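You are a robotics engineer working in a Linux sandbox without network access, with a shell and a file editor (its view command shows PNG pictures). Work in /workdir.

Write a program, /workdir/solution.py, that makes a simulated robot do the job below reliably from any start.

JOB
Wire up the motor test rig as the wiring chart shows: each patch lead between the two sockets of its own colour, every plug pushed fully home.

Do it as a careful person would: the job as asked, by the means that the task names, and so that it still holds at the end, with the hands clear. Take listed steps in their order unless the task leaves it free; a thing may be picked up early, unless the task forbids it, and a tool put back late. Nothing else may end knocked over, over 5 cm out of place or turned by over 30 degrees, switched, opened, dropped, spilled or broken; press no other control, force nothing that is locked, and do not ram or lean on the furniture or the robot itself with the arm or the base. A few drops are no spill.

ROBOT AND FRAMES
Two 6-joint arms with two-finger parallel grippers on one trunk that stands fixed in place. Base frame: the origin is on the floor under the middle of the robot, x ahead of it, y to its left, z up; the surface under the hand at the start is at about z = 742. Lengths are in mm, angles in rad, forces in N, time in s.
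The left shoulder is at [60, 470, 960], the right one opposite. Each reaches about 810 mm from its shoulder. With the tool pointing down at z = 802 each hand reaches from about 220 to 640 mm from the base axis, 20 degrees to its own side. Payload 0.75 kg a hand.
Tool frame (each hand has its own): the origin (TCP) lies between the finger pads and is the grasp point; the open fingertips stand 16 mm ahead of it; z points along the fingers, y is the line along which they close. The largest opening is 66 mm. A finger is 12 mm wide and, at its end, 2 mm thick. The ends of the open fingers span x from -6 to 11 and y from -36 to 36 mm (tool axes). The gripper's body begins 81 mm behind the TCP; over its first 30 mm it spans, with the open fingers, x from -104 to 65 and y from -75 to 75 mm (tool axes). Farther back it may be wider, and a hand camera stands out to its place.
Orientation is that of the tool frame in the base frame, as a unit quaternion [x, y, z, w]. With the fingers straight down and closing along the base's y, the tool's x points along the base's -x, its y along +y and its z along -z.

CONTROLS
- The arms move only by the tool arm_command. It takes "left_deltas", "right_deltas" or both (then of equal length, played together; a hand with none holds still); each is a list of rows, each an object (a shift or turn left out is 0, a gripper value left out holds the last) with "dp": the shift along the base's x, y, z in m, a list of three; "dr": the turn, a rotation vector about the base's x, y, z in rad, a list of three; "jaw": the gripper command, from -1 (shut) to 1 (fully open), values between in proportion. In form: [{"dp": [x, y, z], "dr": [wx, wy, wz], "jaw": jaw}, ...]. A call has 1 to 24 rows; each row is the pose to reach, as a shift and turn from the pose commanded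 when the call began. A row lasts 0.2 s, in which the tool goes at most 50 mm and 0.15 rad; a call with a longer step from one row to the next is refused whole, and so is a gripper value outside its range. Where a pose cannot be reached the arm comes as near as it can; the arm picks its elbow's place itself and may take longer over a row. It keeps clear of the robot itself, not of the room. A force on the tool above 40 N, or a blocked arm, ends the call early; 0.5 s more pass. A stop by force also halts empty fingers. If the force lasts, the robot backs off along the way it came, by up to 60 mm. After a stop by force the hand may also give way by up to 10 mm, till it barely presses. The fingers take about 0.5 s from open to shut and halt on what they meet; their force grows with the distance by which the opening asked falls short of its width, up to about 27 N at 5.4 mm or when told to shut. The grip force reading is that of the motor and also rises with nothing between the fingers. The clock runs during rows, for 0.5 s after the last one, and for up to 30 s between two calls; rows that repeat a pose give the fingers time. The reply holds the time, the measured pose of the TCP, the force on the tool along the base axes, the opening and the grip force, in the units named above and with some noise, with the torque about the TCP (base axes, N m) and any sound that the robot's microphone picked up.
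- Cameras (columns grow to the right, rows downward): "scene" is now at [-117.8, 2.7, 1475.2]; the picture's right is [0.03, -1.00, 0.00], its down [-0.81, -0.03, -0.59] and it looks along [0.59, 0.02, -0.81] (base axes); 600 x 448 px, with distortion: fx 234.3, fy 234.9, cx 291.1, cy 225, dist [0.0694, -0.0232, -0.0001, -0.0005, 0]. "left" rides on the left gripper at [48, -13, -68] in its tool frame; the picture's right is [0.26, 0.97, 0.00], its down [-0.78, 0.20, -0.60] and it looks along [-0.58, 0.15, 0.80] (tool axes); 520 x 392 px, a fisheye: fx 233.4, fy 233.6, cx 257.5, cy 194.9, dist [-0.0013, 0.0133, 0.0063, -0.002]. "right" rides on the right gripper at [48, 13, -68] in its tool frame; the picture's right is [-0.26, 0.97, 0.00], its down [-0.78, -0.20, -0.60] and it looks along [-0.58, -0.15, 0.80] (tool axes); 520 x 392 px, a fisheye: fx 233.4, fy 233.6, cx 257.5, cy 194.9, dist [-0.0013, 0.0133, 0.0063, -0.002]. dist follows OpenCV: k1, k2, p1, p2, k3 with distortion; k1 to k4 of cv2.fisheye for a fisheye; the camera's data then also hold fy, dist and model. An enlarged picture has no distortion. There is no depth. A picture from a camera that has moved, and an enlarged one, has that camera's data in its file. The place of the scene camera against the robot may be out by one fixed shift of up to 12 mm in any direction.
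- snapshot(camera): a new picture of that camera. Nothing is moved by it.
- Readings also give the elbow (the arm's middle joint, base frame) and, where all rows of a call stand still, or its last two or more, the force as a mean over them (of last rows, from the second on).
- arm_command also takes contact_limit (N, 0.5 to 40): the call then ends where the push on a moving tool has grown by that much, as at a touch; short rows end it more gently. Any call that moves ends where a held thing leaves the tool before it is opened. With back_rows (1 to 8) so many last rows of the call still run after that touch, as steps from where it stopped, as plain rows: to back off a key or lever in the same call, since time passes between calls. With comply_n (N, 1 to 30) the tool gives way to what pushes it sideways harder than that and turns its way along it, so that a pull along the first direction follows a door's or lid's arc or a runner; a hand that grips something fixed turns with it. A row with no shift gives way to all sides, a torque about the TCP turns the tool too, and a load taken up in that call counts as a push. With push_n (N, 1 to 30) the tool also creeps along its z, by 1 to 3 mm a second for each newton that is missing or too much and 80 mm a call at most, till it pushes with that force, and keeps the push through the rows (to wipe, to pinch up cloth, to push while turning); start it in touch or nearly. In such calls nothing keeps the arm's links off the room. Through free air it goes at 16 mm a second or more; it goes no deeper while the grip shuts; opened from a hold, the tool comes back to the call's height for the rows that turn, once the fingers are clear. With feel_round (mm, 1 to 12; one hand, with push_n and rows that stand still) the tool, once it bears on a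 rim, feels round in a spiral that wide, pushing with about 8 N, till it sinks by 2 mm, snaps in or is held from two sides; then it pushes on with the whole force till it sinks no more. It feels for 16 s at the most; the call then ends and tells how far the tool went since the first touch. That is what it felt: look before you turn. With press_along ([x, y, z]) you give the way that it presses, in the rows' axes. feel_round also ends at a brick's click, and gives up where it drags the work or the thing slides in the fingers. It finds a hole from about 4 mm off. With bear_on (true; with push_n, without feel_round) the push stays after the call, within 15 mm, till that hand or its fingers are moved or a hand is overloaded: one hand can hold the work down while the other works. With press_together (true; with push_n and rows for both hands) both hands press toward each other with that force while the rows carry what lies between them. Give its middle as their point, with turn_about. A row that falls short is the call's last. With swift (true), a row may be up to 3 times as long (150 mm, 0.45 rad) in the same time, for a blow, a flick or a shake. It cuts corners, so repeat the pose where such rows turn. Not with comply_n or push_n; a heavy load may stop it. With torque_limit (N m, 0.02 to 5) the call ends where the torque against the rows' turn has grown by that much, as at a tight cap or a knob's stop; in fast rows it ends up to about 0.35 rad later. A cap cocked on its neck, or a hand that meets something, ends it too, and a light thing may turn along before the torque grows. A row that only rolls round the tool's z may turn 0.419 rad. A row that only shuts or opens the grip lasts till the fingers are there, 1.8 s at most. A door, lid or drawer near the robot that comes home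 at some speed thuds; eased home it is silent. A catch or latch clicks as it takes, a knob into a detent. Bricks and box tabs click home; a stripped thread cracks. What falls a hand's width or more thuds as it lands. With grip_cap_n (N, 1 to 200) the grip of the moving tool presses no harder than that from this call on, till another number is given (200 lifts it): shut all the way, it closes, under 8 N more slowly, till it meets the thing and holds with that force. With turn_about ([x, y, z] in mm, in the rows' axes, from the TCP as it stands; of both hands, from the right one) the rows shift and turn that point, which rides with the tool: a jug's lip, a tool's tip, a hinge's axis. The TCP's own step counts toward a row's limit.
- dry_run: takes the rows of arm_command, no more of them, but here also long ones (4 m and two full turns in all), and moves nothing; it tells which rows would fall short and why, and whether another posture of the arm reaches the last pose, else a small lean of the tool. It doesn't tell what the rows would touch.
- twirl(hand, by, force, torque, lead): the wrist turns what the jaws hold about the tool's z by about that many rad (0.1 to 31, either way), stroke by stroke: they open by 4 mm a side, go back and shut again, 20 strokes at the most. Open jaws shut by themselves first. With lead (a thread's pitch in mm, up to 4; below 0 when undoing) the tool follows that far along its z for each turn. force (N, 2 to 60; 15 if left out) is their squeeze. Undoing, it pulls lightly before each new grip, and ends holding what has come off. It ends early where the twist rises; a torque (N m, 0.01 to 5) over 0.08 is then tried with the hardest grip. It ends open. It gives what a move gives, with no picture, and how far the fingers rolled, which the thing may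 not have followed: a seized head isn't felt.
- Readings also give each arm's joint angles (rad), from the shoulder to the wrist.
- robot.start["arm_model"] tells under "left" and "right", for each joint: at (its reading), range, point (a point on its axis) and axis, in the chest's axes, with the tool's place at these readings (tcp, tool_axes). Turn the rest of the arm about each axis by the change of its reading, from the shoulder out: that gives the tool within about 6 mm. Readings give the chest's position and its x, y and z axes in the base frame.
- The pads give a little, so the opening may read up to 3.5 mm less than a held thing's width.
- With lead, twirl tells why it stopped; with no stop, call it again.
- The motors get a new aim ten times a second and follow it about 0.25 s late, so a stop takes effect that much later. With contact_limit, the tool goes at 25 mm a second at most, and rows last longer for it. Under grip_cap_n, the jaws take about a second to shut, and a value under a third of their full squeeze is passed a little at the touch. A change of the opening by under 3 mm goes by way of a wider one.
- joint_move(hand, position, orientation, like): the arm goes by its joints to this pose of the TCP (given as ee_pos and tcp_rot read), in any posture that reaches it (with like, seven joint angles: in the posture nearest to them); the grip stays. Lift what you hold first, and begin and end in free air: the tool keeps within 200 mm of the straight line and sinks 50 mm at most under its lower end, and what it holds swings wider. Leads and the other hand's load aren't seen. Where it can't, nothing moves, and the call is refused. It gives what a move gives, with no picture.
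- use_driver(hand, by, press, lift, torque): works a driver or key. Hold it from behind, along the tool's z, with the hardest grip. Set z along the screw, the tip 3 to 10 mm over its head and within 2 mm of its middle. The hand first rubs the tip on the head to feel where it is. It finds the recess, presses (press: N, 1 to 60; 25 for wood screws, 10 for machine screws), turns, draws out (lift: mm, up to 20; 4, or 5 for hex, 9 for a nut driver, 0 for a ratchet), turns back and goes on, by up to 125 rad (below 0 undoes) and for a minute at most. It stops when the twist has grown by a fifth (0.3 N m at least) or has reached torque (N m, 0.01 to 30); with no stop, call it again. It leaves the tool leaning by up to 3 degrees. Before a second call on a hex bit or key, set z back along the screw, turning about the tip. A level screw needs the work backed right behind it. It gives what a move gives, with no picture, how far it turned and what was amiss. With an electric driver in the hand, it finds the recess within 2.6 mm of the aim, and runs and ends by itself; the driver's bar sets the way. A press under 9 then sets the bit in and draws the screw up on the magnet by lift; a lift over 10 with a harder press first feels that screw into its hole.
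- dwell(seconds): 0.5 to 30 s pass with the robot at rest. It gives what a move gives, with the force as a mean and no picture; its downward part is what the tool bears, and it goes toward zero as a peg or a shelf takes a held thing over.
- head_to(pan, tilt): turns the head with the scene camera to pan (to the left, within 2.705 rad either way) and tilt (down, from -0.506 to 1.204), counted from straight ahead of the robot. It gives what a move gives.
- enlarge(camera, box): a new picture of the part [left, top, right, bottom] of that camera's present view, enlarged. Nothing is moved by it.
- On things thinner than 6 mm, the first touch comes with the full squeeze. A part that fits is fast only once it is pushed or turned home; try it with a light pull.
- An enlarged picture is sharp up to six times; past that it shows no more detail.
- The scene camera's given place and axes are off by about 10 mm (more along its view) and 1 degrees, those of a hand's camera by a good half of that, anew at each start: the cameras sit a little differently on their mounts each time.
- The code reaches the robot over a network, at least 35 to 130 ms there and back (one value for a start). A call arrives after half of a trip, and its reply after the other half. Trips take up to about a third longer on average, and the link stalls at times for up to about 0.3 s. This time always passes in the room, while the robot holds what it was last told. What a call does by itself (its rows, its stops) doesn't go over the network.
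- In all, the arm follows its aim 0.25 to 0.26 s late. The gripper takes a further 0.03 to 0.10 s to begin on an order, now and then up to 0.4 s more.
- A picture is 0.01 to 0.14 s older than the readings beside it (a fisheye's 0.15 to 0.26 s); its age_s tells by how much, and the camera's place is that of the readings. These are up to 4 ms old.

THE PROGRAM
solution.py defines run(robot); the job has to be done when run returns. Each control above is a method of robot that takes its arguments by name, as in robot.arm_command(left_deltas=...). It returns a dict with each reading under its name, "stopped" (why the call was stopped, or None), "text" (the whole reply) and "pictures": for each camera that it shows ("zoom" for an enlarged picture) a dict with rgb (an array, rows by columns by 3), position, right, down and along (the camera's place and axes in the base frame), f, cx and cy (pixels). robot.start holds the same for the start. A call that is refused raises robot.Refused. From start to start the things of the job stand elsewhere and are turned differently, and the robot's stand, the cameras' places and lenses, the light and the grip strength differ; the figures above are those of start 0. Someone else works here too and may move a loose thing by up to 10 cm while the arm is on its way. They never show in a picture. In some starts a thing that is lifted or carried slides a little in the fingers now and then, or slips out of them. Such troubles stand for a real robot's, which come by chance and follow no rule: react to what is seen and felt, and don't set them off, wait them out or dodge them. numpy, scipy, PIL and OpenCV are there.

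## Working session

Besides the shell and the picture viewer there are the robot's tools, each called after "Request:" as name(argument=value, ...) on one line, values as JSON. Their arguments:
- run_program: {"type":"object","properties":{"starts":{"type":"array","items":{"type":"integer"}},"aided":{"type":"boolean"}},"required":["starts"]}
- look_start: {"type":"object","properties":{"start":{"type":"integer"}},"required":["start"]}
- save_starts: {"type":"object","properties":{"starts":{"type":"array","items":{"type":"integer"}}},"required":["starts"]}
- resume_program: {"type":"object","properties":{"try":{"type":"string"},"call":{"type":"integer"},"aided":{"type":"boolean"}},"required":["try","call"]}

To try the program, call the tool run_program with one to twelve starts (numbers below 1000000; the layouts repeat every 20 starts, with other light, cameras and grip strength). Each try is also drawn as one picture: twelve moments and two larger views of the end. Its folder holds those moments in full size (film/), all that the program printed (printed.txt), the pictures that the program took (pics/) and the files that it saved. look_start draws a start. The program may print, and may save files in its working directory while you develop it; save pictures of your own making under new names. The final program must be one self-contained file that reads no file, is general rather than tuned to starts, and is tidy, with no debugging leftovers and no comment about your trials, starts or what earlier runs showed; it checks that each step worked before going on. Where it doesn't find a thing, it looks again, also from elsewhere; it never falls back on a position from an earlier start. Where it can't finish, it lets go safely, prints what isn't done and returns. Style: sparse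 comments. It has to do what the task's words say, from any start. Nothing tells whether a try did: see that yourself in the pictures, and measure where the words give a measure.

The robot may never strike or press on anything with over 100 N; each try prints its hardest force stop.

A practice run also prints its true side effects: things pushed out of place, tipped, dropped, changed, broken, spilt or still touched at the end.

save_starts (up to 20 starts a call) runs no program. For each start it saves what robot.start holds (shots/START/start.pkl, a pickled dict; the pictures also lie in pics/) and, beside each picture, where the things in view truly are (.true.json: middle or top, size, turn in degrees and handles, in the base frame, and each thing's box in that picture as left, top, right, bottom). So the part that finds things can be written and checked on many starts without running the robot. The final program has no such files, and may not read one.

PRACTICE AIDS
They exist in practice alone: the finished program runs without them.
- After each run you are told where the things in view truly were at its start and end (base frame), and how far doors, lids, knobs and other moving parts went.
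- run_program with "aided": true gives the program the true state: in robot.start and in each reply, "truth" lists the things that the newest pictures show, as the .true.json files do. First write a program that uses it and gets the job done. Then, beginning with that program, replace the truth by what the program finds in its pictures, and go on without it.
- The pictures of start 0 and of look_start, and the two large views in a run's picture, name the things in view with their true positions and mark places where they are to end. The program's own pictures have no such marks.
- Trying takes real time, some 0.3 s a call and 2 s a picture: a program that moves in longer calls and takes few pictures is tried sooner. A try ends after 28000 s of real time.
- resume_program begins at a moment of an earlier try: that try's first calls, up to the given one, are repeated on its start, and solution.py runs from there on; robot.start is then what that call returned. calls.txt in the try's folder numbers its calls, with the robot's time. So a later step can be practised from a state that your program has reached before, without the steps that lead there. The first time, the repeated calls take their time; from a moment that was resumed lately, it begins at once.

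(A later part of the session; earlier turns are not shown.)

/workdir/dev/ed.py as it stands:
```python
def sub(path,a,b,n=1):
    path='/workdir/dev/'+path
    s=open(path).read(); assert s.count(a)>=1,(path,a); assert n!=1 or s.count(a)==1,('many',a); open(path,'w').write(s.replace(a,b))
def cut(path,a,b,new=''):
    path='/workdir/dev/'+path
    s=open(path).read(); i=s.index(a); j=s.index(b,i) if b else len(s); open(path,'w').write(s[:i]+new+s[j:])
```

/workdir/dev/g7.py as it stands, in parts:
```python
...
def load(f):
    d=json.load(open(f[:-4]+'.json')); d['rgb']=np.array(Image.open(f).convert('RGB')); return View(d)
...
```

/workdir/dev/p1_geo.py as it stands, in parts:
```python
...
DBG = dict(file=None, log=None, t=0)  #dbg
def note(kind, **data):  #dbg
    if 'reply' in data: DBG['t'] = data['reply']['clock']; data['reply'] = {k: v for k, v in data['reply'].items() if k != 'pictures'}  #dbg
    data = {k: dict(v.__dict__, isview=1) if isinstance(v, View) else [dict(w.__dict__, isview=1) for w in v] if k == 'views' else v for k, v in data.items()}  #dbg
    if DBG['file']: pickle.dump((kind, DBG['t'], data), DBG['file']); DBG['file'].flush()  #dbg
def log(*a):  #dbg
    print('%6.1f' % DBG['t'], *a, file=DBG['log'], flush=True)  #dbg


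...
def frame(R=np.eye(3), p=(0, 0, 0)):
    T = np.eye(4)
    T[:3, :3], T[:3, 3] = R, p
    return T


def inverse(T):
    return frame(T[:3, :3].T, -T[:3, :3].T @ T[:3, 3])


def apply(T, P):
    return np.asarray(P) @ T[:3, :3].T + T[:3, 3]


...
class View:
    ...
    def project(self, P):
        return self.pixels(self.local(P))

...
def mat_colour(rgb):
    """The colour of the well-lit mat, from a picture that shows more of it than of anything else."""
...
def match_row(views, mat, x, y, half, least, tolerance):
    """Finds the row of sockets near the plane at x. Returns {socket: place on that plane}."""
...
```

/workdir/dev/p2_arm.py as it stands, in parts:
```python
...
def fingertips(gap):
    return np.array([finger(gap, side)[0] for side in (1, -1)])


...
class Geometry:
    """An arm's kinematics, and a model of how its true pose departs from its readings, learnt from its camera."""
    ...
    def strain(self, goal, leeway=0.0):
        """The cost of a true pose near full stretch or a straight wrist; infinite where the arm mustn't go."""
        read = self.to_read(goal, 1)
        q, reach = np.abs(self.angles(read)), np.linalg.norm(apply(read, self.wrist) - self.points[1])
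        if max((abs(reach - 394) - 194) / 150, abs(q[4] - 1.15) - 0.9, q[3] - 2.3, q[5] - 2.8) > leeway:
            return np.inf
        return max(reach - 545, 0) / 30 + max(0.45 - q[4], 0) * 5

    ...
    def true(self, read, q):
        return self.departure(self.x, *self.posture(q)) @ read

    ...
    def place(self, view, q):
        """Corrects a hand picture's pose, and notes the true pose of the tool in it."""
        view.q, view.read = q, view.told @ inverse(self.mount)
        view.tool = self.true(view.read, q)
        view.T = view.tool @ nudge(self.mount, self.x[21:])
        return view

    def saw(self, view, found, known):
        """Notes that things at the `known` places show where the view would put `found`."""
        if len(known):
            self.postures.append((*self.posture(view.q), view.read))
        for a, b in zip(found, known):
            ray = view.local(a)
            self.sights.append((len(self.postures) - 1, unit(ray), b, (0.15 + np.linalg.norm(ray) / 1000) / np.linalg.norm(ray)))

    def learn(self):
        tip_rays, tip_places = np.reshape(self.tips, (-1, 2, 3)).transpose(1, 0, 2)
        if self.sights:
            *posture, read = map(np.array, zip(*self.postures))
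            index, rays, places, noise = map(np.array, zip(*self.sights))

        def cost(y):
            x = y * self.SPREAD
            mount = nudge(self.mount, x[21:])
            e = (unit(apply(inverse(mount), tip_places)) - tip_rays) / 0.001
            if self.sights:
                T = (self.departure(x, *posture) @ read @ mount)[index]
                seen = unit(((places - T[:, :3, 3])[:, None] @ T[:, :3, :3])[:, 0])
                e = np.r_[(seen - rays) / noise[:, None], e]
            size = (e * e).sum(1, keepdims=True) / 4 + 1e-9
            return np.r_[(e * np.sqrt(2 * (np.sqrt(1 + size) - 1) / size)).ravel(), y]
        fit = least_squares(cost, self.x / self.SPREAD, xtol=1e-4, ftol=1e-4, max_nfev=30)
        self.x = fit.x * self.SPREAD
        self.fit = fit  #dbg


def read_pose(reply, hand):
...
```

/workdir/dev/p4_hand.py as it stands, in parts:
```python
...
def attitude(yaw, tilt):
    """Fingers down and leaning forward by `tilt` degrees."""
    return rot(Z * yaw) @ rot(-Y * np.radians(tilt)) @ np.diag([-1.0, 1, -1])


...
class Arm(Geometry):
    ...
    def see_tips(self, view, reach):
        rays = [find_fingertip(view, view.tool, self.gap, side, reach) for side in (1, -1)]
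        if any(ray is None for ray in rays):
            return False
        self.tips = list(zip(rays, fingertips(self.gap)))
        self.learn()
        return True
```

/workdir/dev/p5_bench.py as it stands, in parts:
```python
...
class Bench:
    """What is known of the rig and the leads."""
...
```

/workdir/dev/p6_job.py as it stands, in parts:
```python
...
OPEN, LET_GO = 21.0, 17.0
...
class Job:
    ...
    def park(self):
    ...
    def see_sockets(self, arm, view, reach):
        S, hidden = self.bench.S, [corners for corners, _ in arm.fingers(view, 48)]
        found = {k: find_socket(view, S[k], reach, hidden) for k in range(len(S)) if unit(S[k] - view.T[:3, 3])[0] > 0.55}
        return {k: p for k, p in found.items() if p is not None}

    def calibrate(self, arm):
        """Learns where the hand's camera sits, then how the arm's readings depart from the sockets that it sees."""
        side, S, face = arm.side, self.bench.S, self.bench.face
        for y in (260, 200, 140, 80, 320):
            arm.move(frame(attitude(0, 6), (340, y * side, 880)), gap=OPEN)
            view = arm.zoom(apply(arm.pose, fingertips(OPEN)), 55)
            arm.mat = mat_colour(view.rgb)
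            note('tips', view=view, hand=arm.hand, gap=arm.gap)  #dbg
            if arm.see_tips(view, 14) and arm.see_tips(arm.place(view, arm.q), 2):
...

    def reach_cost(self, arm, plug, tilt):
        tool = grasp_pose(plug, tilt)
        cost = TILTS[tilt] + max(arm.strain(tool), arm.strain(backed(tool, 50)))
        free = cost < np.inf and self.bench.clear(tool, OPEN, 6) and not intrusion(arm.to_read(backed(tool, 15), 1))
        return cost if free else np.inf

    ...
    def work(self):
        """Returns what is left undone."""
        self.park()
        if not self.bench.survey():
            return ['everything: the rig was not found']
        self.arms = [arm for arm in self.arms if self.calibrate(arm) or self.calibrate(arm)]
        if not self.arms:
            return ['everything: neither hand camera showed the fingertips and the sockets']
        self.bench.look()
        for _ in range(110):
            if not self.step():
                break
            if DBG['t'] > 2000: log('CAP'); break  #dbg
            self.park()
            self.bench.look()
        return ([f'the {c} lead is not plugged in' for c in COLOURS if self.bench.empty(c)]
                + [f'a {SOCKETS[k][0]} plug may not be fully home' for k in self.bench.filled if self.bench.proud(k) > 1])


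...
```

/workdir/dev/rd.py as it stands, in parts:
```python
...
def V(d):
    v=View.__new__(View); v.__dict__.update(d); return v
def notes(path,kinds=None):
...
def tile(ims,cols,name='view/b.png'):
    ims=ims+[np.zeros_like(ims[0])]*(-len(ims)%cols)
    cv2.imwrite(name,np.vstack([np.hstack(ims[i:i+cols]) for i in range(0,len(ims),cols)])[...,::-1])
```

View /workdir/view/b.png

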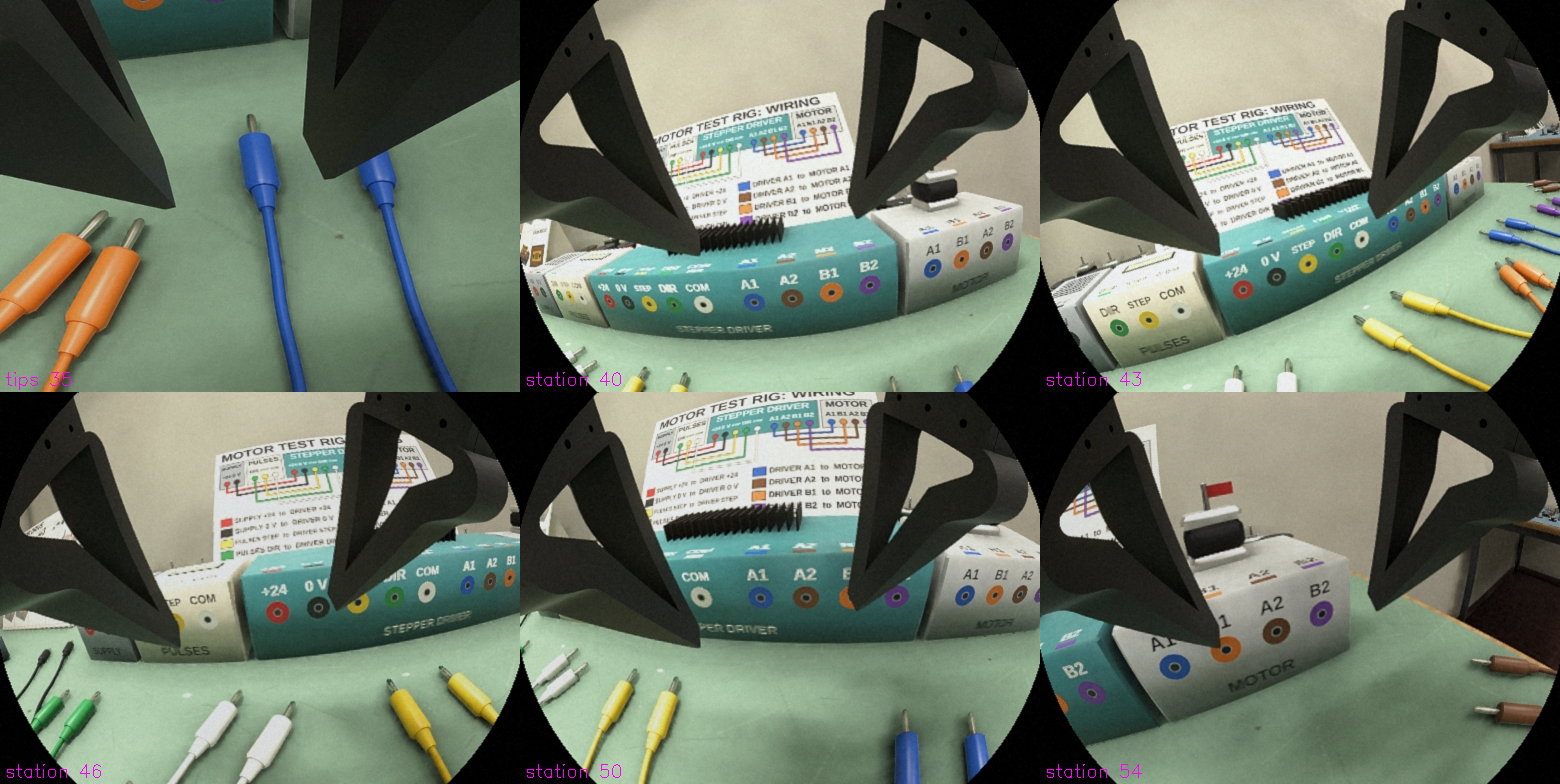

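```bash
cd /workdir && ls shots | head -3; ls dev/*.py | tr '\n' ' '; cat > dev/c8.py <<'E'
import sys; sys.path.insert(0,'dev')
from rd import *
import json
from PIL import Image
run='runs/035_start208'
N=list(notes(run,('station','tips','look')))
S=[d for k,t,d in N if k=='look'][0]['S']; face=S[0,0]
tips=[d for k,t,d in N if k=='tips' and d['hand']=='right'][-1]; mat=mat_colour(tips['view'].rgb)
ims=[]
for k,t,d in N:
    if k=='station' and d['hand']=='right':
        v=d['view']
        f=match_row([v],mat,face,v.T[1,3],260,4,4)
        print(t,v.T[:3,3].round(),{k:(p-S[k])[1:].round(1).tolist() for k,p in f.items()})
        im=v.rgb.copy()
        for k,p in f.items():
            u=v.project(p); cv2.putText(im,str(k),tuple(map(int,u)),0,0.4,(255,0,255),1)
        for s in S: cv2.circle(im,tuple(map(int,v.project(s))),2,(0,255,255),-1)
        ims.append(im)
tile(ims,3)
E
python3 dev/c8.py; grep -h " rig " runs/03[235]*/log.txt | awk '{print $3}' | tr -d '[' | sort -n | tr '\n' ' '
```

```text
0
1
10
dev/a1.py dev/a2.py dev/a3.py dev/a4.py dev/a5.py dev/a6.py dev/a7.py dev/a8.py dev/b1.py dev/b2.py dev/b3.py dev/c1.py dev/c2.py dev/c3.py dev/c4.py dev/c5.py dev/c6.py dev/c7.py dev/c8.py dev/cam.py dev/ed.py dev/ex.py dev/f1.py dev/f2.py dev/fake.py dev/g1.py dev/g10.py dev/g11.py dev/g12.py dev/g13.py dev/g14.py dev/g15.py dev/g16.py dev/g2.py dev/g3.py dev/g4.py dev/g5.py dev/g6.py dev/g7.py dev/g8.py dev/g9.py dev/h1.py dev/h2.py dev/h3.py dev/h4.py dev/h5.py dev/h6.py dev/h7.py dev/h8.py dev/h9.py dev/k1.py dev/k2.py dev/k3.py dev/k4.py dev/k5.py dev/k6.py dev/kin.py dev/m1.py dev/m2.py dev/m3.py dev/m4.py dev/m5.py dev/m6.py dev/n1.py dev/n2.py dev/n3.py dev/n4.py dev/n5.py dev/n6.py dev/n7.py dev/n8.py dev/n9.py dev/p1_geo.py dev/p2_arm.py dev/p3_plug.py dev/p4_hand.py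 dev/p5_bench.py dev/p6_job.py dev/rd.py dev/resume.py dev/s1.py dev/s2.py dev/s3.py dev/s4.py dev/s5.py dev/s7.py dev/sheet.py dev/solution_run008.py dev/st1.py dev/st2.py dev/st3.py dev/st4.py dev/t1.py dev/t2.py dev/t3.py dev/t4.py dev/t5.py dev/t6.py dev/t7.py dev/t8.py dev/t9.py dev/v1.py dev/v2.py dev/v2r.py dev/v3.py dev/v4.py dev/v5.py dev/v6.py dev/v7.py dev/v8.py dev/vis.py 39.9 [ 375. -256.  887.] {np.int64(5): [-3.3, -7.8], np.int64(6): [-4.1, -9.2], np.int64(7): [-5.6, -10.8], np.int64(8): [-7.1, -11.5], np.int64(9): [-10.1, -13.8], np.int64(10): [-16.1, -16.0], np.int64(16): [-26.3, -25.8]}
43.3 [350. -15. 875.] {np.int64(2): [5.8, -22.8], np.int64(3): [2.1, -22.8], np.int64(4): [-2.4, -22.0], np.int64(5): [-11.9, -20.5], np.int64(6): [-17.9, -19.0], np.int64(7): [-25.4, -18.2], np.int64(8): [-32.9, -17.5], np.int64(9): [-41.2, -16.0]}
46.5 [408. -34. 866.] {np.int64(4): [-3.6, 20.0], np.int64(5): [1.2, 19.2], np.int64(6): [3.4, 19.2], np.int64(7): [4.2, 18.5], np.int64(8): [6.4, 19.2], np.int64(9): [7.2, 18.5], np.int64(10): [8.7, 18.5], np.int64(11): [9.4, 18.5], np.int64(12): [9.4, 18.5]}
50.0 [ 425. -225.  882.] {np.int64(9): [-2.2, 25.2], np.int64(10): [-0.7, 23.8], np.int64(11): [0.1, 23.0], np.int64(13): [-0.7, 20.0], np.int64(14): [-2.7, 18.5], np.int64(15): [-4.9, 17.0], np.int64(16): [-7.2, 16.2]}
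53.9 [ 428. -363.  875.] {np.int64(13): [11.7, 4.2], np.int64(14): [2.2, 2.8], np.int64(15): [-3.8, 0.5], np.int64(16): [-9.8, 2.0], np.int64(17): [-17.3, -1.8]}
496.84 501.86 503.95 504.49 509.44 510.18 510.77 513.32 513.43 514.15 515.77 517.11 517.33 519.71 519.97 521.25 522.61 526.16 526.28 526.31 527.62 529.19 529.41 529.84 532.74 533.64 533.83 535.74 536.3 536.58 537.24 537.28 539.93 545.31 554.26 554.41 
```

View /workdir/view/b.png

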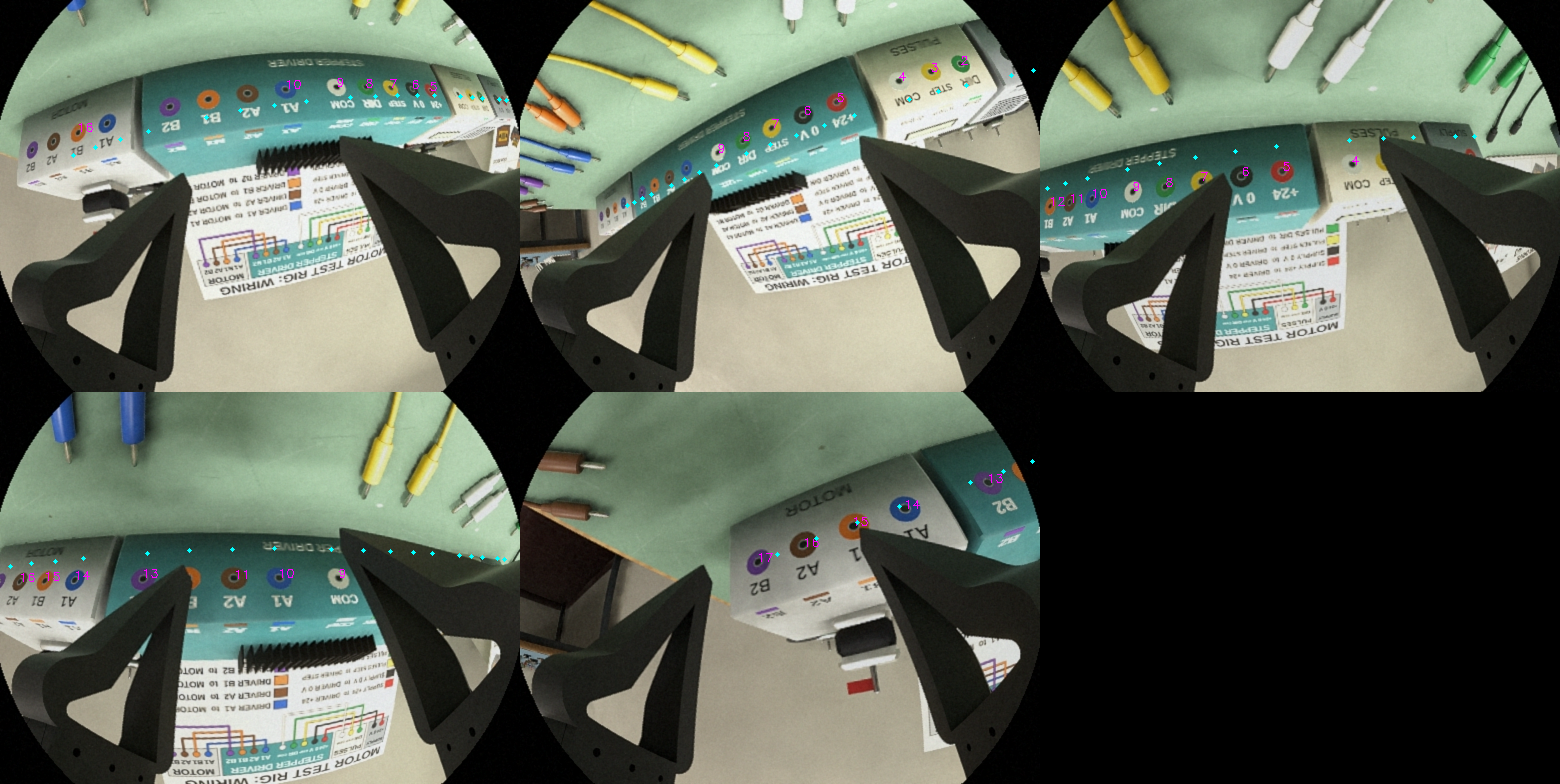

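```bash
cd /workdir && wc -l dev/c[1-7].py; cat dev/c7.py | head -50; ls -d runs/0* | sed 's/_.*//' | uniq -c | tr '\n' ' '; ls runs/*/notes.pkl | wc -l; python3 - <<'E'
import pickle,numpy as np
for s in (0,5,5008,5100):
    d=pickle.load(open('/workdir/shots/%d/start.pkl'%s,'rb')); print(d['chest position'],d['arm_model']['right']['point'][:2],d['arm_model']['right']['at'])
E
```

```text
   14 dev/c1.py
   29 dev/c2.py
   19 dev/c3.py
   41 dev/c4.py
   30 dev/c5.py
   28 dev/c6.py
   26 dev/c7.py
  187 total
import sys; sys.path.insert(0,'dev')
from rd import *
import p3_plug as P3
from scipy.optimize import minimize
N=[(k,d) for k,t,d in notes('runs/008_start0',('hover','held'))]; N=[N[i] for i in (0,1,3,4,6,7)]
D=pickle.load(open('dev/scenes.pkl','rb')); SC=[]
for s in (2,4,7,10):
    S,T,pics,truth=D[s]; Vs=[View(p) for p in pics]
    for v in Vs: v.T=T
    top=TopView(Vs,(230,-560),(620,540))
    for c in('red','purple','blue'):
        p=top.plugs(c)[0][1]; SC.append((min(Vs,key=lambda v:np.abs(v.project(p[:3,3])-np.array(v.rgb.shape[1::-1])/2).max()),c,p,top.mat))
def f(x,show=False):
    P3.RIMS[:]=[(x[0],5.5),(-x[0],5.5),(-x[0],x[1]),(x[3],x[2]),(x[3],1.75),(x[3]-8,1.75),(x[0]+16,2),(x[0],2)]
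    tot=[]
    for k,d in N:
        v=d['view']; fg=[(apply(v.tool,finger(d['gap'],s)),(s>0)==(d['hand']=='left')) for s in(1,-1)]
        p0=d['seen'] if k=='held' else frame(rot(Z*heading(d['seen'])),d['seen'][:3,3])
        p,sh=fit_plug(v,d['colour'],p0,np.array([5,5,5,.004 if k=='hover' else .05,.1]),mat_colour(v.rgb),fg,(2,1,.8)); tot.append(DBG['miss'])
        if show: print(k,sh,p[:3,3],np.degrees(rotvec(p[:3,:3])),(inverse(v.tool)@p)[:3,3])
    for v,c,p,mat in SC:
        fit_plug(v,c,p,np.array([3,2,.1,.003,.15]),mat,(),(2,1)); tot.append(DBG['miss']*0.5)
    if show: print(x,np.array(tot))
    return np.mean(tot)
x0=np.array([14,4,3,-26.]); f(x0,True)
r=minimize(f,x0,method='Nelder-Mead',options=dict(maxfev=120,initial_simplex=np.r_[[x0],x0+np.diag([-1,-.4,-.4,1])])); f(r.x,True)
      1 runs/002       1 runs/003       1 runs/004       4 runs/005      12 runs/006       1 runs/007       1 runs/008       4 runs/009       2 runs/010       2 runs/011       4 runs/012       4 runs/013       4 runs/014       4 runs/015       4 runs/016       8 runs/017      12 runs/018       1 runs/020       1 runs/021      12 runs/022       5 runs/031      12 runs/032      12 runs/033      12 runs/034      12 runs/035 105
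[-0.0, 0.1, 959.9] [[60.0, -470.0, -48.1], [60.0, -470.0, 0.0]] [0.69778, 0.09023, 0.0, 1.62106, -0.0007, 1.45176, 0.69324]
[0.1, 0.1, 960.1] [[60.0, -470.0, -48.1], [60.0, -470.0, 0.0]] [0.96866, 0.58224, 0.0, 0.88837, 0.00262, 1.69629, 0.96098]
[-0.2, -0.2, 960.0] [[60.0, -470.0, -48.1], [60.0, -470.0, 0.0]] [0.30421, 0.02601, 0.0, 1.38963, 0.00105, 1.74638, 0.30142]
[0.1, 0.1, 959.9] [[60.0, -470.0, -48.1], [60.0, -470.0, 0.0]] [0.8683, 0.07086, 0.0, 1.33308, -0.00122, 1.7558, 0.86516]
```

```bash
cd /workdir && python3 - <<'E'
import sys; sys.path.insert(0,'dev')
from ed import sub,cut
cut('p6_job.py',"    def calibrate(self, arm):","    def reach_cost(",'''    def find_camera(self, arm):
        """Learns where the hand's camera sits, from the fingertips. Returns whether they showed."""
        for y in (260, 200, 140, 80, 320, 230, 110):
            arm.move(frame(attitude(0, 6), (340, y * arm.side, 880)), gap=OPEN)
            view = arm.zoom(apply(arm.pose, fingertips(OPEN)), 55)
            arm.mat = mat_colour(view.rgb)
            note('tips', view=view, hand=arm.hand, gap=arm.gap)  #dbg
            if arm.see_tips(view, 14) and arm.see_tips(arm.place(view, arm.q), 2):
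                break
        log(arm.hand, 'mount', arm.x[21:24], y)  #dbg
        return bool(arm.tips)

    def tour(self, arm, aside):
        """Learns how the arm's readings depart from the sockets that it sees. Returns whether enough of them fit."""
        side, S, face = arm.side, self.bench.S, self.bench.face
        end = S[0 if side > 0 else -1, 1] * side
        stations = [(-100, min(end - 50, 250), 870, -0.2, 45), (-130, 50, 860, 0.3, 45), (-70, 20, 840, -0.3, 38),
                    (-60, end / 2, 840, -0.35, 35), (-60, end - 30, 840, 0.3, 30)]
        arm.postures, arm.sights, views = [], [], []
        arm.learn()
        for x, y, z, yaw, most in stations:
            poses = [frame(attitude(yaw * side, tilt), (face + x, (y + aside) * side, z)) for tilt in range(most, 5, -4)]
            arm.move(poses[np.argmin([arm.strain(pose) + 0.3 * i for i, pose in enumerate(poses)])], gap=66, rest=3)
            view = arm.snapshot()
            found = self.see_sockets(arm, view, 8) if len(arm.postures) > 1 else {}
            if len(found) < 4:
                row = match_row([view], arm.mat, face, view.T[1, 3], 260, 4, 4)
                found = {k: p for k, p in row.items() if np.linalg.norm(p - S[k]) < 100}
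            log(arm.hand, 'station', len(found), np.mean([found[k] - S[k] for k in found], 0) if found else '', arm.q)  #dbg
            note('station', view=view, hand=arm.hand)  #dbg
            arm.saw(view, found.values(), S[list(found)])
            arm.learn()
            views.append(view)
        for reach in (6, 3):
            arm.postures, arm.sights = [], []
            for view in views:
                found = self.see_sockets(arm, arm.place(view, view.q), reach)
                arm.saw(view, found.values(), S[list(found)])
            misfit = arm.learn()
        e = np.linalg.norm(arm.fit.fun[:-27].reshape(-1, 3), axis=1); x = arm.x  #dbg
        log(arm.hand, len(e), 'res %.1f %.1f' % (np.median(e), e.max()), 'b', x[:3], 'dq', np.degrees(x[3:9]), 'fl', np.degrees(x[10:14]), 'm', x[21:24], np.degrees(x[24:]))  #dbg
        return len(arm.postures) > 3 and (misfit < 1.5).sum() > 25

    def calibrate(self, arm):
        done = self.find_camera(arm) and (any(self.tour(arm, aside) for aside in (0, -20, 20)) or len(arm.postures) > 2)
        self.park()
        return done

''')
sub('p6_job.py',"if self.calibrate(arm) or self.calibrate(arm)]","if self.calibrate(arm)]")
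sub('p2_arm.py',"""    def learn(self):
""","""    def learn(self):
        \"\"\"Fits the model to all that was seen. Returns each sight's misfit, in standard deviations.\"\"\"
""")
sub('p2_arm.py',"""        self.fit = fit  #dbg
""","""        self.fit = fit  #dbg
        return np.linalg.norm(fit.fun[:3 * len(self.sights)].reshape(-1, 3), axis=1)
""")
E
cat > dev/c9.py <<'E'
import sys; sys.path.insert(0,'dev')
from rd import *
import p1_geo, io, copy, os
from multiprocessing import Pool
START=pickle.load(open('shots/0/start.pkl','rb'))
def extract(run):
    N=[]
    for k,t,d in notes(run,('station','tips','look')):
        if k=='look': S=d['S']; break
        N.append((k,d))
    return S,N
class Fake(Arm):
    def __init__(s,hand,N):
        Geometry.__init__(s,START,hand); s.hand=hand; s.side=1 if hand=='left' else -1
        s.T=[d for k,d in N if k=='tips' and d['hand']==hand]; s.V=[d['view'] for k,d in N if k=='station' and d['hand']==hand][:5]
        s.mount=inverse(s.V[0].read)@s.V[0].told; s.n=0; s.read=s.V[0].read; s.q=s.V[0].q; s.i=0
    def move(s,*a,**k): return True
    def zoom(s,*a):
        d=s.T[min(s.i,len(s.T)-1)]; s.i+=1; s.gap=d['gap']; s.q=d['view'].q; return s.place(copy.copy(d['view']),s.q)
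    def snapshot(s):
        v=copy.copy(s.V[s.n%5]); s.n+=1; s.gap=66; s.q=v.q; return s.place(v,v.q)
def one(a):
    run,S,N,hand,shifts=a
    out=[]; ref=None
    for sh in shifts:
        DBG['log']=io.StringIO()
        job=Job.__new__(Job); job.bench=Bench.__new__(Bench); job.bench.S=S+sh; job.bench.face=S[0,0]+sh[0]
        arm=Fake(hand,N)
        t0=time.process_time()
        if not job.find_camera(arm): return run,hand,'no tips'
        ok=job.tour(arm,0)
        P=np.array([arm.true(v.read,v.q)[:3,3]-sh for v in arm.V])
        if ref is None: ref=P
        e=arm.learn()
        out.append('%s%d/%d %.1f'%('' if ok else 'BAD ',(e<1.5).sum(),len(e),np.abs(P-ref).max()))
        if 'v' in sys.argv or not ok: print(run,hand,sh,DBG['log'].getvalue())
    return run,hand,' | '.join(out),'%.1fs'%(time.process_time()-t0)
if __name__=='__main__':
    jobs=[]; rng=np.random.default_rng(1)
    for r in [x for a in sys.argv[2:] if a!='v' for x in sorted(glob.glob('runs/'+a))]:
        if not os.path.exists(r+'/notes.pkl'): continue
        S,N=extract(r)
        for h in ('left','right'):
            sh=[np.zeros(3)]+[np.array([525+rng.choice([-1,1])*rng.uniform(20,42)-S[0,0],rng.uniform(-20,20),0]) for _ in range(int(sys.argv[1]))]
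            jobs.append((r[5:],S,N,h,sh))
    with Pool(2) as p:
        for r in p.imap(one,jobs): print(*r,flush=True)
E
OMP_NUM_THREADS=1 python3 dev/c9.py 1 035_start208 v
```

```text
035_start208 left 34/34 0.0 | 34/34 0.2 3.8s
035_start208 right 45/45 0.0 | 45/45 0.0 4.7s
035_start208 left [0. 0. 0.]    0.0 left mount [-4.38  2.95 -5.83] 260
   0.0 left station 6 [  0.   -29.66 -30.  ] [ 0.89  0.43  1.85 -1.2   0.5   1.67]
   0.0 left station 10 [ 0.   -0.83  0.8 ] [ 1.18  0.72  1.36 -0.86  1.15  1.87]
   0.0 left station 9 [ 0.    0.51 -1.55] [ 1.    0.69  1.41 -0.73  0.61  1.2 ]
   0.0 left station 5 [ 0.   -0.02  0.23] [ 0.87  0.57  1.63 -0.63  0.47  1.02]
   0.0 left station 5 [ 0.    0.98 -0.01] [ 0.87  0.59  1.55 -0.62  0.87  1.54]
   0.0 left 36 res 0.3 0.6 b [34.6   6.02 -1.99] dq [-0.09  0.38 -0.68 -0.03  1.66 -0.15] fl [ 0.06  0.03 -0.04 -0.25] m [-3.85  3.64 -5.97] [ 0.53 -0.38 -0.37]

035_start208 left [-70.32 -14.23   0.  ]    0.0 left mount [-4.38  2.95 -5.83] 260
   0.0 left station 6 [ 0.   25.86 22.  ] [ 0.89  0.43  1.85 -1.2   0.5   1.67]
   0.0 left station 10 [ 0.    0.56 -0.4 ] [ 1.18  0.72  1.36 -0.86  1.15  1.87]
   0.0 left station 9 [ 0.   -1.    0.98] [ 1.    0.69  1.41 -0.73  0.61  1.2 ]
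   0.0 left station 5 [ 0.   -0.09  1.04] [ 0.87  0.57  1.63 -0.63  0.47  1.02]
   0.0 left station 5 [0.   0.53 0.3 ] [ 0.87  0.59  1.55 -0.62  0.87  1.54]
   0.0 left 36 res 0.3 0.6 b [-33.94  -8.01  -2.26] dq [ 0.06  0.21 -0.36  0.05  1.67 -0.07] fl [ 0.08  0.11 -0.06 -0.36] m [-3.87  3.59 -5.92] [ 0.5  -0.38 -0.39]

035_start208 right [0. 0. 0.]    0.0 right mount [-1.98 -1.52  0.69] 260
   0.0 right station 7 [  0.   -10.35 -13.54] [ 0.64  0.22  2.21 -1.7   0.31  2.03]
   0.0 right station 8 [  0.   -15.62 -19.75] [ 1.08  0.68  1.43 -0.89  1.03  1.87]
   0.0 right station 9 [ 0.    5.   18.67] [ 0.96  0.67  1.51 -0.74  0.57  1.25]
   0.0 right station 5 [ 0.   -5.36  4.3 ] [ 0.57  0.42  1.89 -0.17  0.46  0.37]
   0.0 right station 4 [ 0.   -2.77 -4.62] [ 0.26  0.33  2.09 -0.69  0.41  1.17]
   0.0 right 47 res 0.3 1.0 b [35.31  9.96  0.24] dq [ 1.17 -0.1   0.77 -3.38 -1.06  1.6 ] fl [-0.1   0.24 -0.74 -0.15] m [-1.05 -1.95  0.18] [-0.35 -0.4   0.05]

035_start208 right [11.46 -7.53  0.  ]    0.0 right mount [-1.98 -1.52  0.69] 260
   0.0 right station 8 [  0.     2.81 -20.31] [ 0.64  0.22  2.21 -1.7   0.31  2.03]
   0.0 right station 11 [  0.     0.17 -11.02] [ 1.08  0.68  1.43 -0.89  1.03  1.87]
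   0.0 right station 11 [0.   1.22 1.69] [ 0.96  0.67  1.51 -0.74  0.57  1.25]
   0.0 right station 8 [0.   0.66 1.  ] [ 0.57  0.42  1.89 -0.17  0.46  0.37]
   0.0 right station 5 [ 0.  -1.7 -0.5] [ 0.26  0.33  2.09 -0.69  0.41  1.17]
   0.0 right 47 res 0.3 1.0 b [46.65  2.48  0.21] dq [ 1.16 -0.08  0.73 -3.39 -1.06  1.6 ] fl [-0.09  0.21 -0.74 -0.14] m [-1.06 -1.96  0.16] [-0.35 -0.4   0.05]
```

```bash
cd /workdir && time OMP_NUM_THREADS=1 timeout 570 python3 dev/c9.py 2 '035_*' '033_*' '032_*' 2>&1 | cut -c1-200
```

```text
035_start127 left 41/41 0.0 | 40/40 0.1 | 41/41 0.1 4.8s
035_start127 right 47/48 0.0 | 48/48 0.1 | 47/48 0.1 5.3s
035_start128 left 35/35 0.0 | 35/35 0.1 | 35/35 0.1 4.0s
035_start128 right 47/47 0.0 | 47/47 0.0 | 47/47 0.0 4.9s
035_start129 left 39/39 0.0 | 39/39 0.1 | 39/39 0.0 5.0s
035_start129 right 46/46 0.0 | 46/46 0.0 | 46/46 0.0 5.0s
035_start130 left 49/49 0.0 | 49/49 0.0 | 49/49 0.1 5.4s
035_start130 right 44/44 0.0 | 44/44 0.0 | 44/44 0.1 5.0s
035_start131 left 39/39 0.0 | 39/39 0.1 | 39/39 0.0 4.6s
035_start131 right 50/50 0.0 | 50/50 0.0 | 50/50 0.0 5.6s
035_start132 left 40/42 0.0 | 40/42 0.0 | 40/42 0.1 4.6s
035_start132 right 42/42 0.0 | 42/42 0.0 | 42/42 0.0 4.5s
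035_start146 left 40/40 0.0 | 40/40 0.0 | 40/40 0.1 4.8s
035_start146 right 46/46 0.0 | 46/46 0.0 | 46/46 0.1 5.6s
035_start148 left 41/41 0.0 | 41/41 0.1 | 41/41 0.1 4.7s
035_start148 right 48/48 0.0 | 48/48 0.0 | 48/48 0.0 5.5s
035_start166 left 35/35 0.0 | 35/35 0.0 | 35/35 0.1 4.5s
035_start166 right 49/49 0.0 | 49/49 0.0 | 49/49 0.0 5.0s
035_start168 left 39/39 0.0 | 39/39 0.1 | 39/39 0.0 4.5s
035_start168 right 50/50 0.0 | 50/50 0.0 | 50/50 0.0 5.2s
035_start188 left 38/38 0.0 | 38/38 0.1 | 38/38 0.1 4.4s
035_start188 right 49/49 0.0 | 49/49 0.0 | 49/49 0.0 5.4s
035_start208 left 34/34 0.0 | 34/34 0.1 | 34/34 0.2 3.8s
035_start208 right 45/45 0.0 | 45/45 0.0 | 45/45 0.1 4.7s
033_start103 left 41/41 0.0 | 41/41 0.1 | 41/41 0.1 4.6s
033_start103 right 50/50 0.0 | 50/50 0.0 | 50/50 0.0 4.7s
033_start104 left 49/49 0.0 | 49/49 0.0 | 49/49 0.1 5.3s
033_start104 right 44/45 0.0 | 44/45 0.0 | 44/45 0.0 4.8s
033_start105 left 42/42 0.0 | 42/42 0.0 | 43/43 0.0 4.7s
033_start105 right 42/42 0.0 | 42/42 0.0 | 42/42 0.1 4.6s
033_start106 left 42/42 0.0 | 42/42 0.1 | 42/42 0.0 5.0s
033_start106 right 51/51 0.0 | 51/51 0.0 | 51/51 0.0 5.2s
033_start107 left 45/45 0.0 | 45/45 0.2 | 45/45 0.1 4.9s
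033_start107 right 46/46 0.0 | 46/46 0.1 | 46/46 0.0 5.0s
033_start108 left 35/35 0.0 | 35/35 0.0 | 35/35 0.0 4.0s
033_start108 right 46/46 0.0 | 46/46 0.0 | 46/46 0.0 5.0s
033_start109 left 36/36 0.0 | 36/36 0.1 | 36/36 0.1 4.5s
033_start109 right 52/52 0.0 | 52/52 0.0 | 52/52 0.0 6.0s
033_start110 left 47/47 0.0 | 47/47 0.0 | 47/47 0.1 5.4s
033_start110 right 46/46 0.0 | 46/46 0.0 | 46/46 0.0 5.5s
033_start111 left 44/44 0.0 | 44/44 0.0 | 44/44 0.0 5.3s
033_start111 right 51/51 0.0 | 51/51 0.0 | 51/51 0.1 6.1s
033_start112 left 43/43 0.0 | 43/43 0.1 | 43/43 0.0 5.5s
033_start112 right 42/42 0.0 | 42/42 0.1 | 42/42 0.1 4.9s
033_start113 left 42/42 0.0 | 42/42 0.1 | 42/42 0.0 4.9s
033_start113 right 45/45 0.0 | 45/45 0.1 | 45/45 0.0 5.1s
033_start114 left 40/40 0.0 | 40/40 0.1 | 41/41 0.1 4.8s
033_start114 right 49/49 0.0 | 49/49 0.0 | 49/49 0.0 6.0s
032_start100 left 43/43 0.0 | 43/43 0.0 | 43/43 0.1 5.3s
032_start100 right 48/48 0.0 | 48/48 0.0 | 48/48 0.0 5.6s
032_start101 left 41/41 0.0 | 41/41 0.0 | 41/41 0.1 5.0s
032_start101 right 48/49 0.0 | 48/49 0.0 | 48/49 0.0 5.8s
032_start102 left 42/42 0.0 | 42/42 0.1 | 42/42 0.0 5.1s
032_start102 right 37/37 0.0 | 37/37 0.0 | 37/37 0.1 4.9s
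032_start48 left 39/39 0.0 | 39/39 0.0 | 39/39 0.1 4.9s
032_start48 right 46/46 0.0 | 46/46 0.0 | 46/46 0.0 5.9s
032_start5008 left 37/37 0.0 | 36/37 0.1 | 37/37 0.1 4.8s
032_start5008 right 48/48 0.0 | 48/48 0.0 | 48/48 0.0 5.5s
032_start5025 left 42/42 0.0 | 42/42 0.0 | 41/41 0.1 5.3s
032_start5025 right 44/44 0.0 | 44/44 0.0 | 44/44 0.0 5.5s
032_start5029 left 41/41 0.0 | 41/41 0.1 | 41/41 0.0 5.3s
032_start5029 right 51/51 0.0 | 51/51 0.0 | 51/51 0.0 5.9s
032_start5034 left 42/42 0.0 | 42/42 0.0 | 42/42 0.1 5.0s
032_start5034 right 43/43 0.0 | 43/43 0.0 | 43/43 0.0 5.1s
032_start5106 left 43/43 0.0 | 43/43 0.0 | 43/43 0.1 5.7s
032_start5106 right 41/41 0.0 | 41/41 0.0 | 41/41 0.0 5.2s
032_start5126 left 42/42 0.0 | 42/42 0.1 | 42/42 0.1 5.6s
032_start5126 right 46/46 0.0 | 46/46 0.0 | 46/46 0.0 5.5s
032_start5144 left 47/47 0.0 | 47/47 0.0 | 47/47 0.0 5.2s
032_start5144 right 42/42 0.0 | 42/42 0.1 | 42/42 0.0 5.1s
032_start58 left 46/46 0.0 | 46/46 0.1 | 46/46 0.0 5.1s
real	9m30.051s
user	0m0.577s
sys	0m0.960s
```

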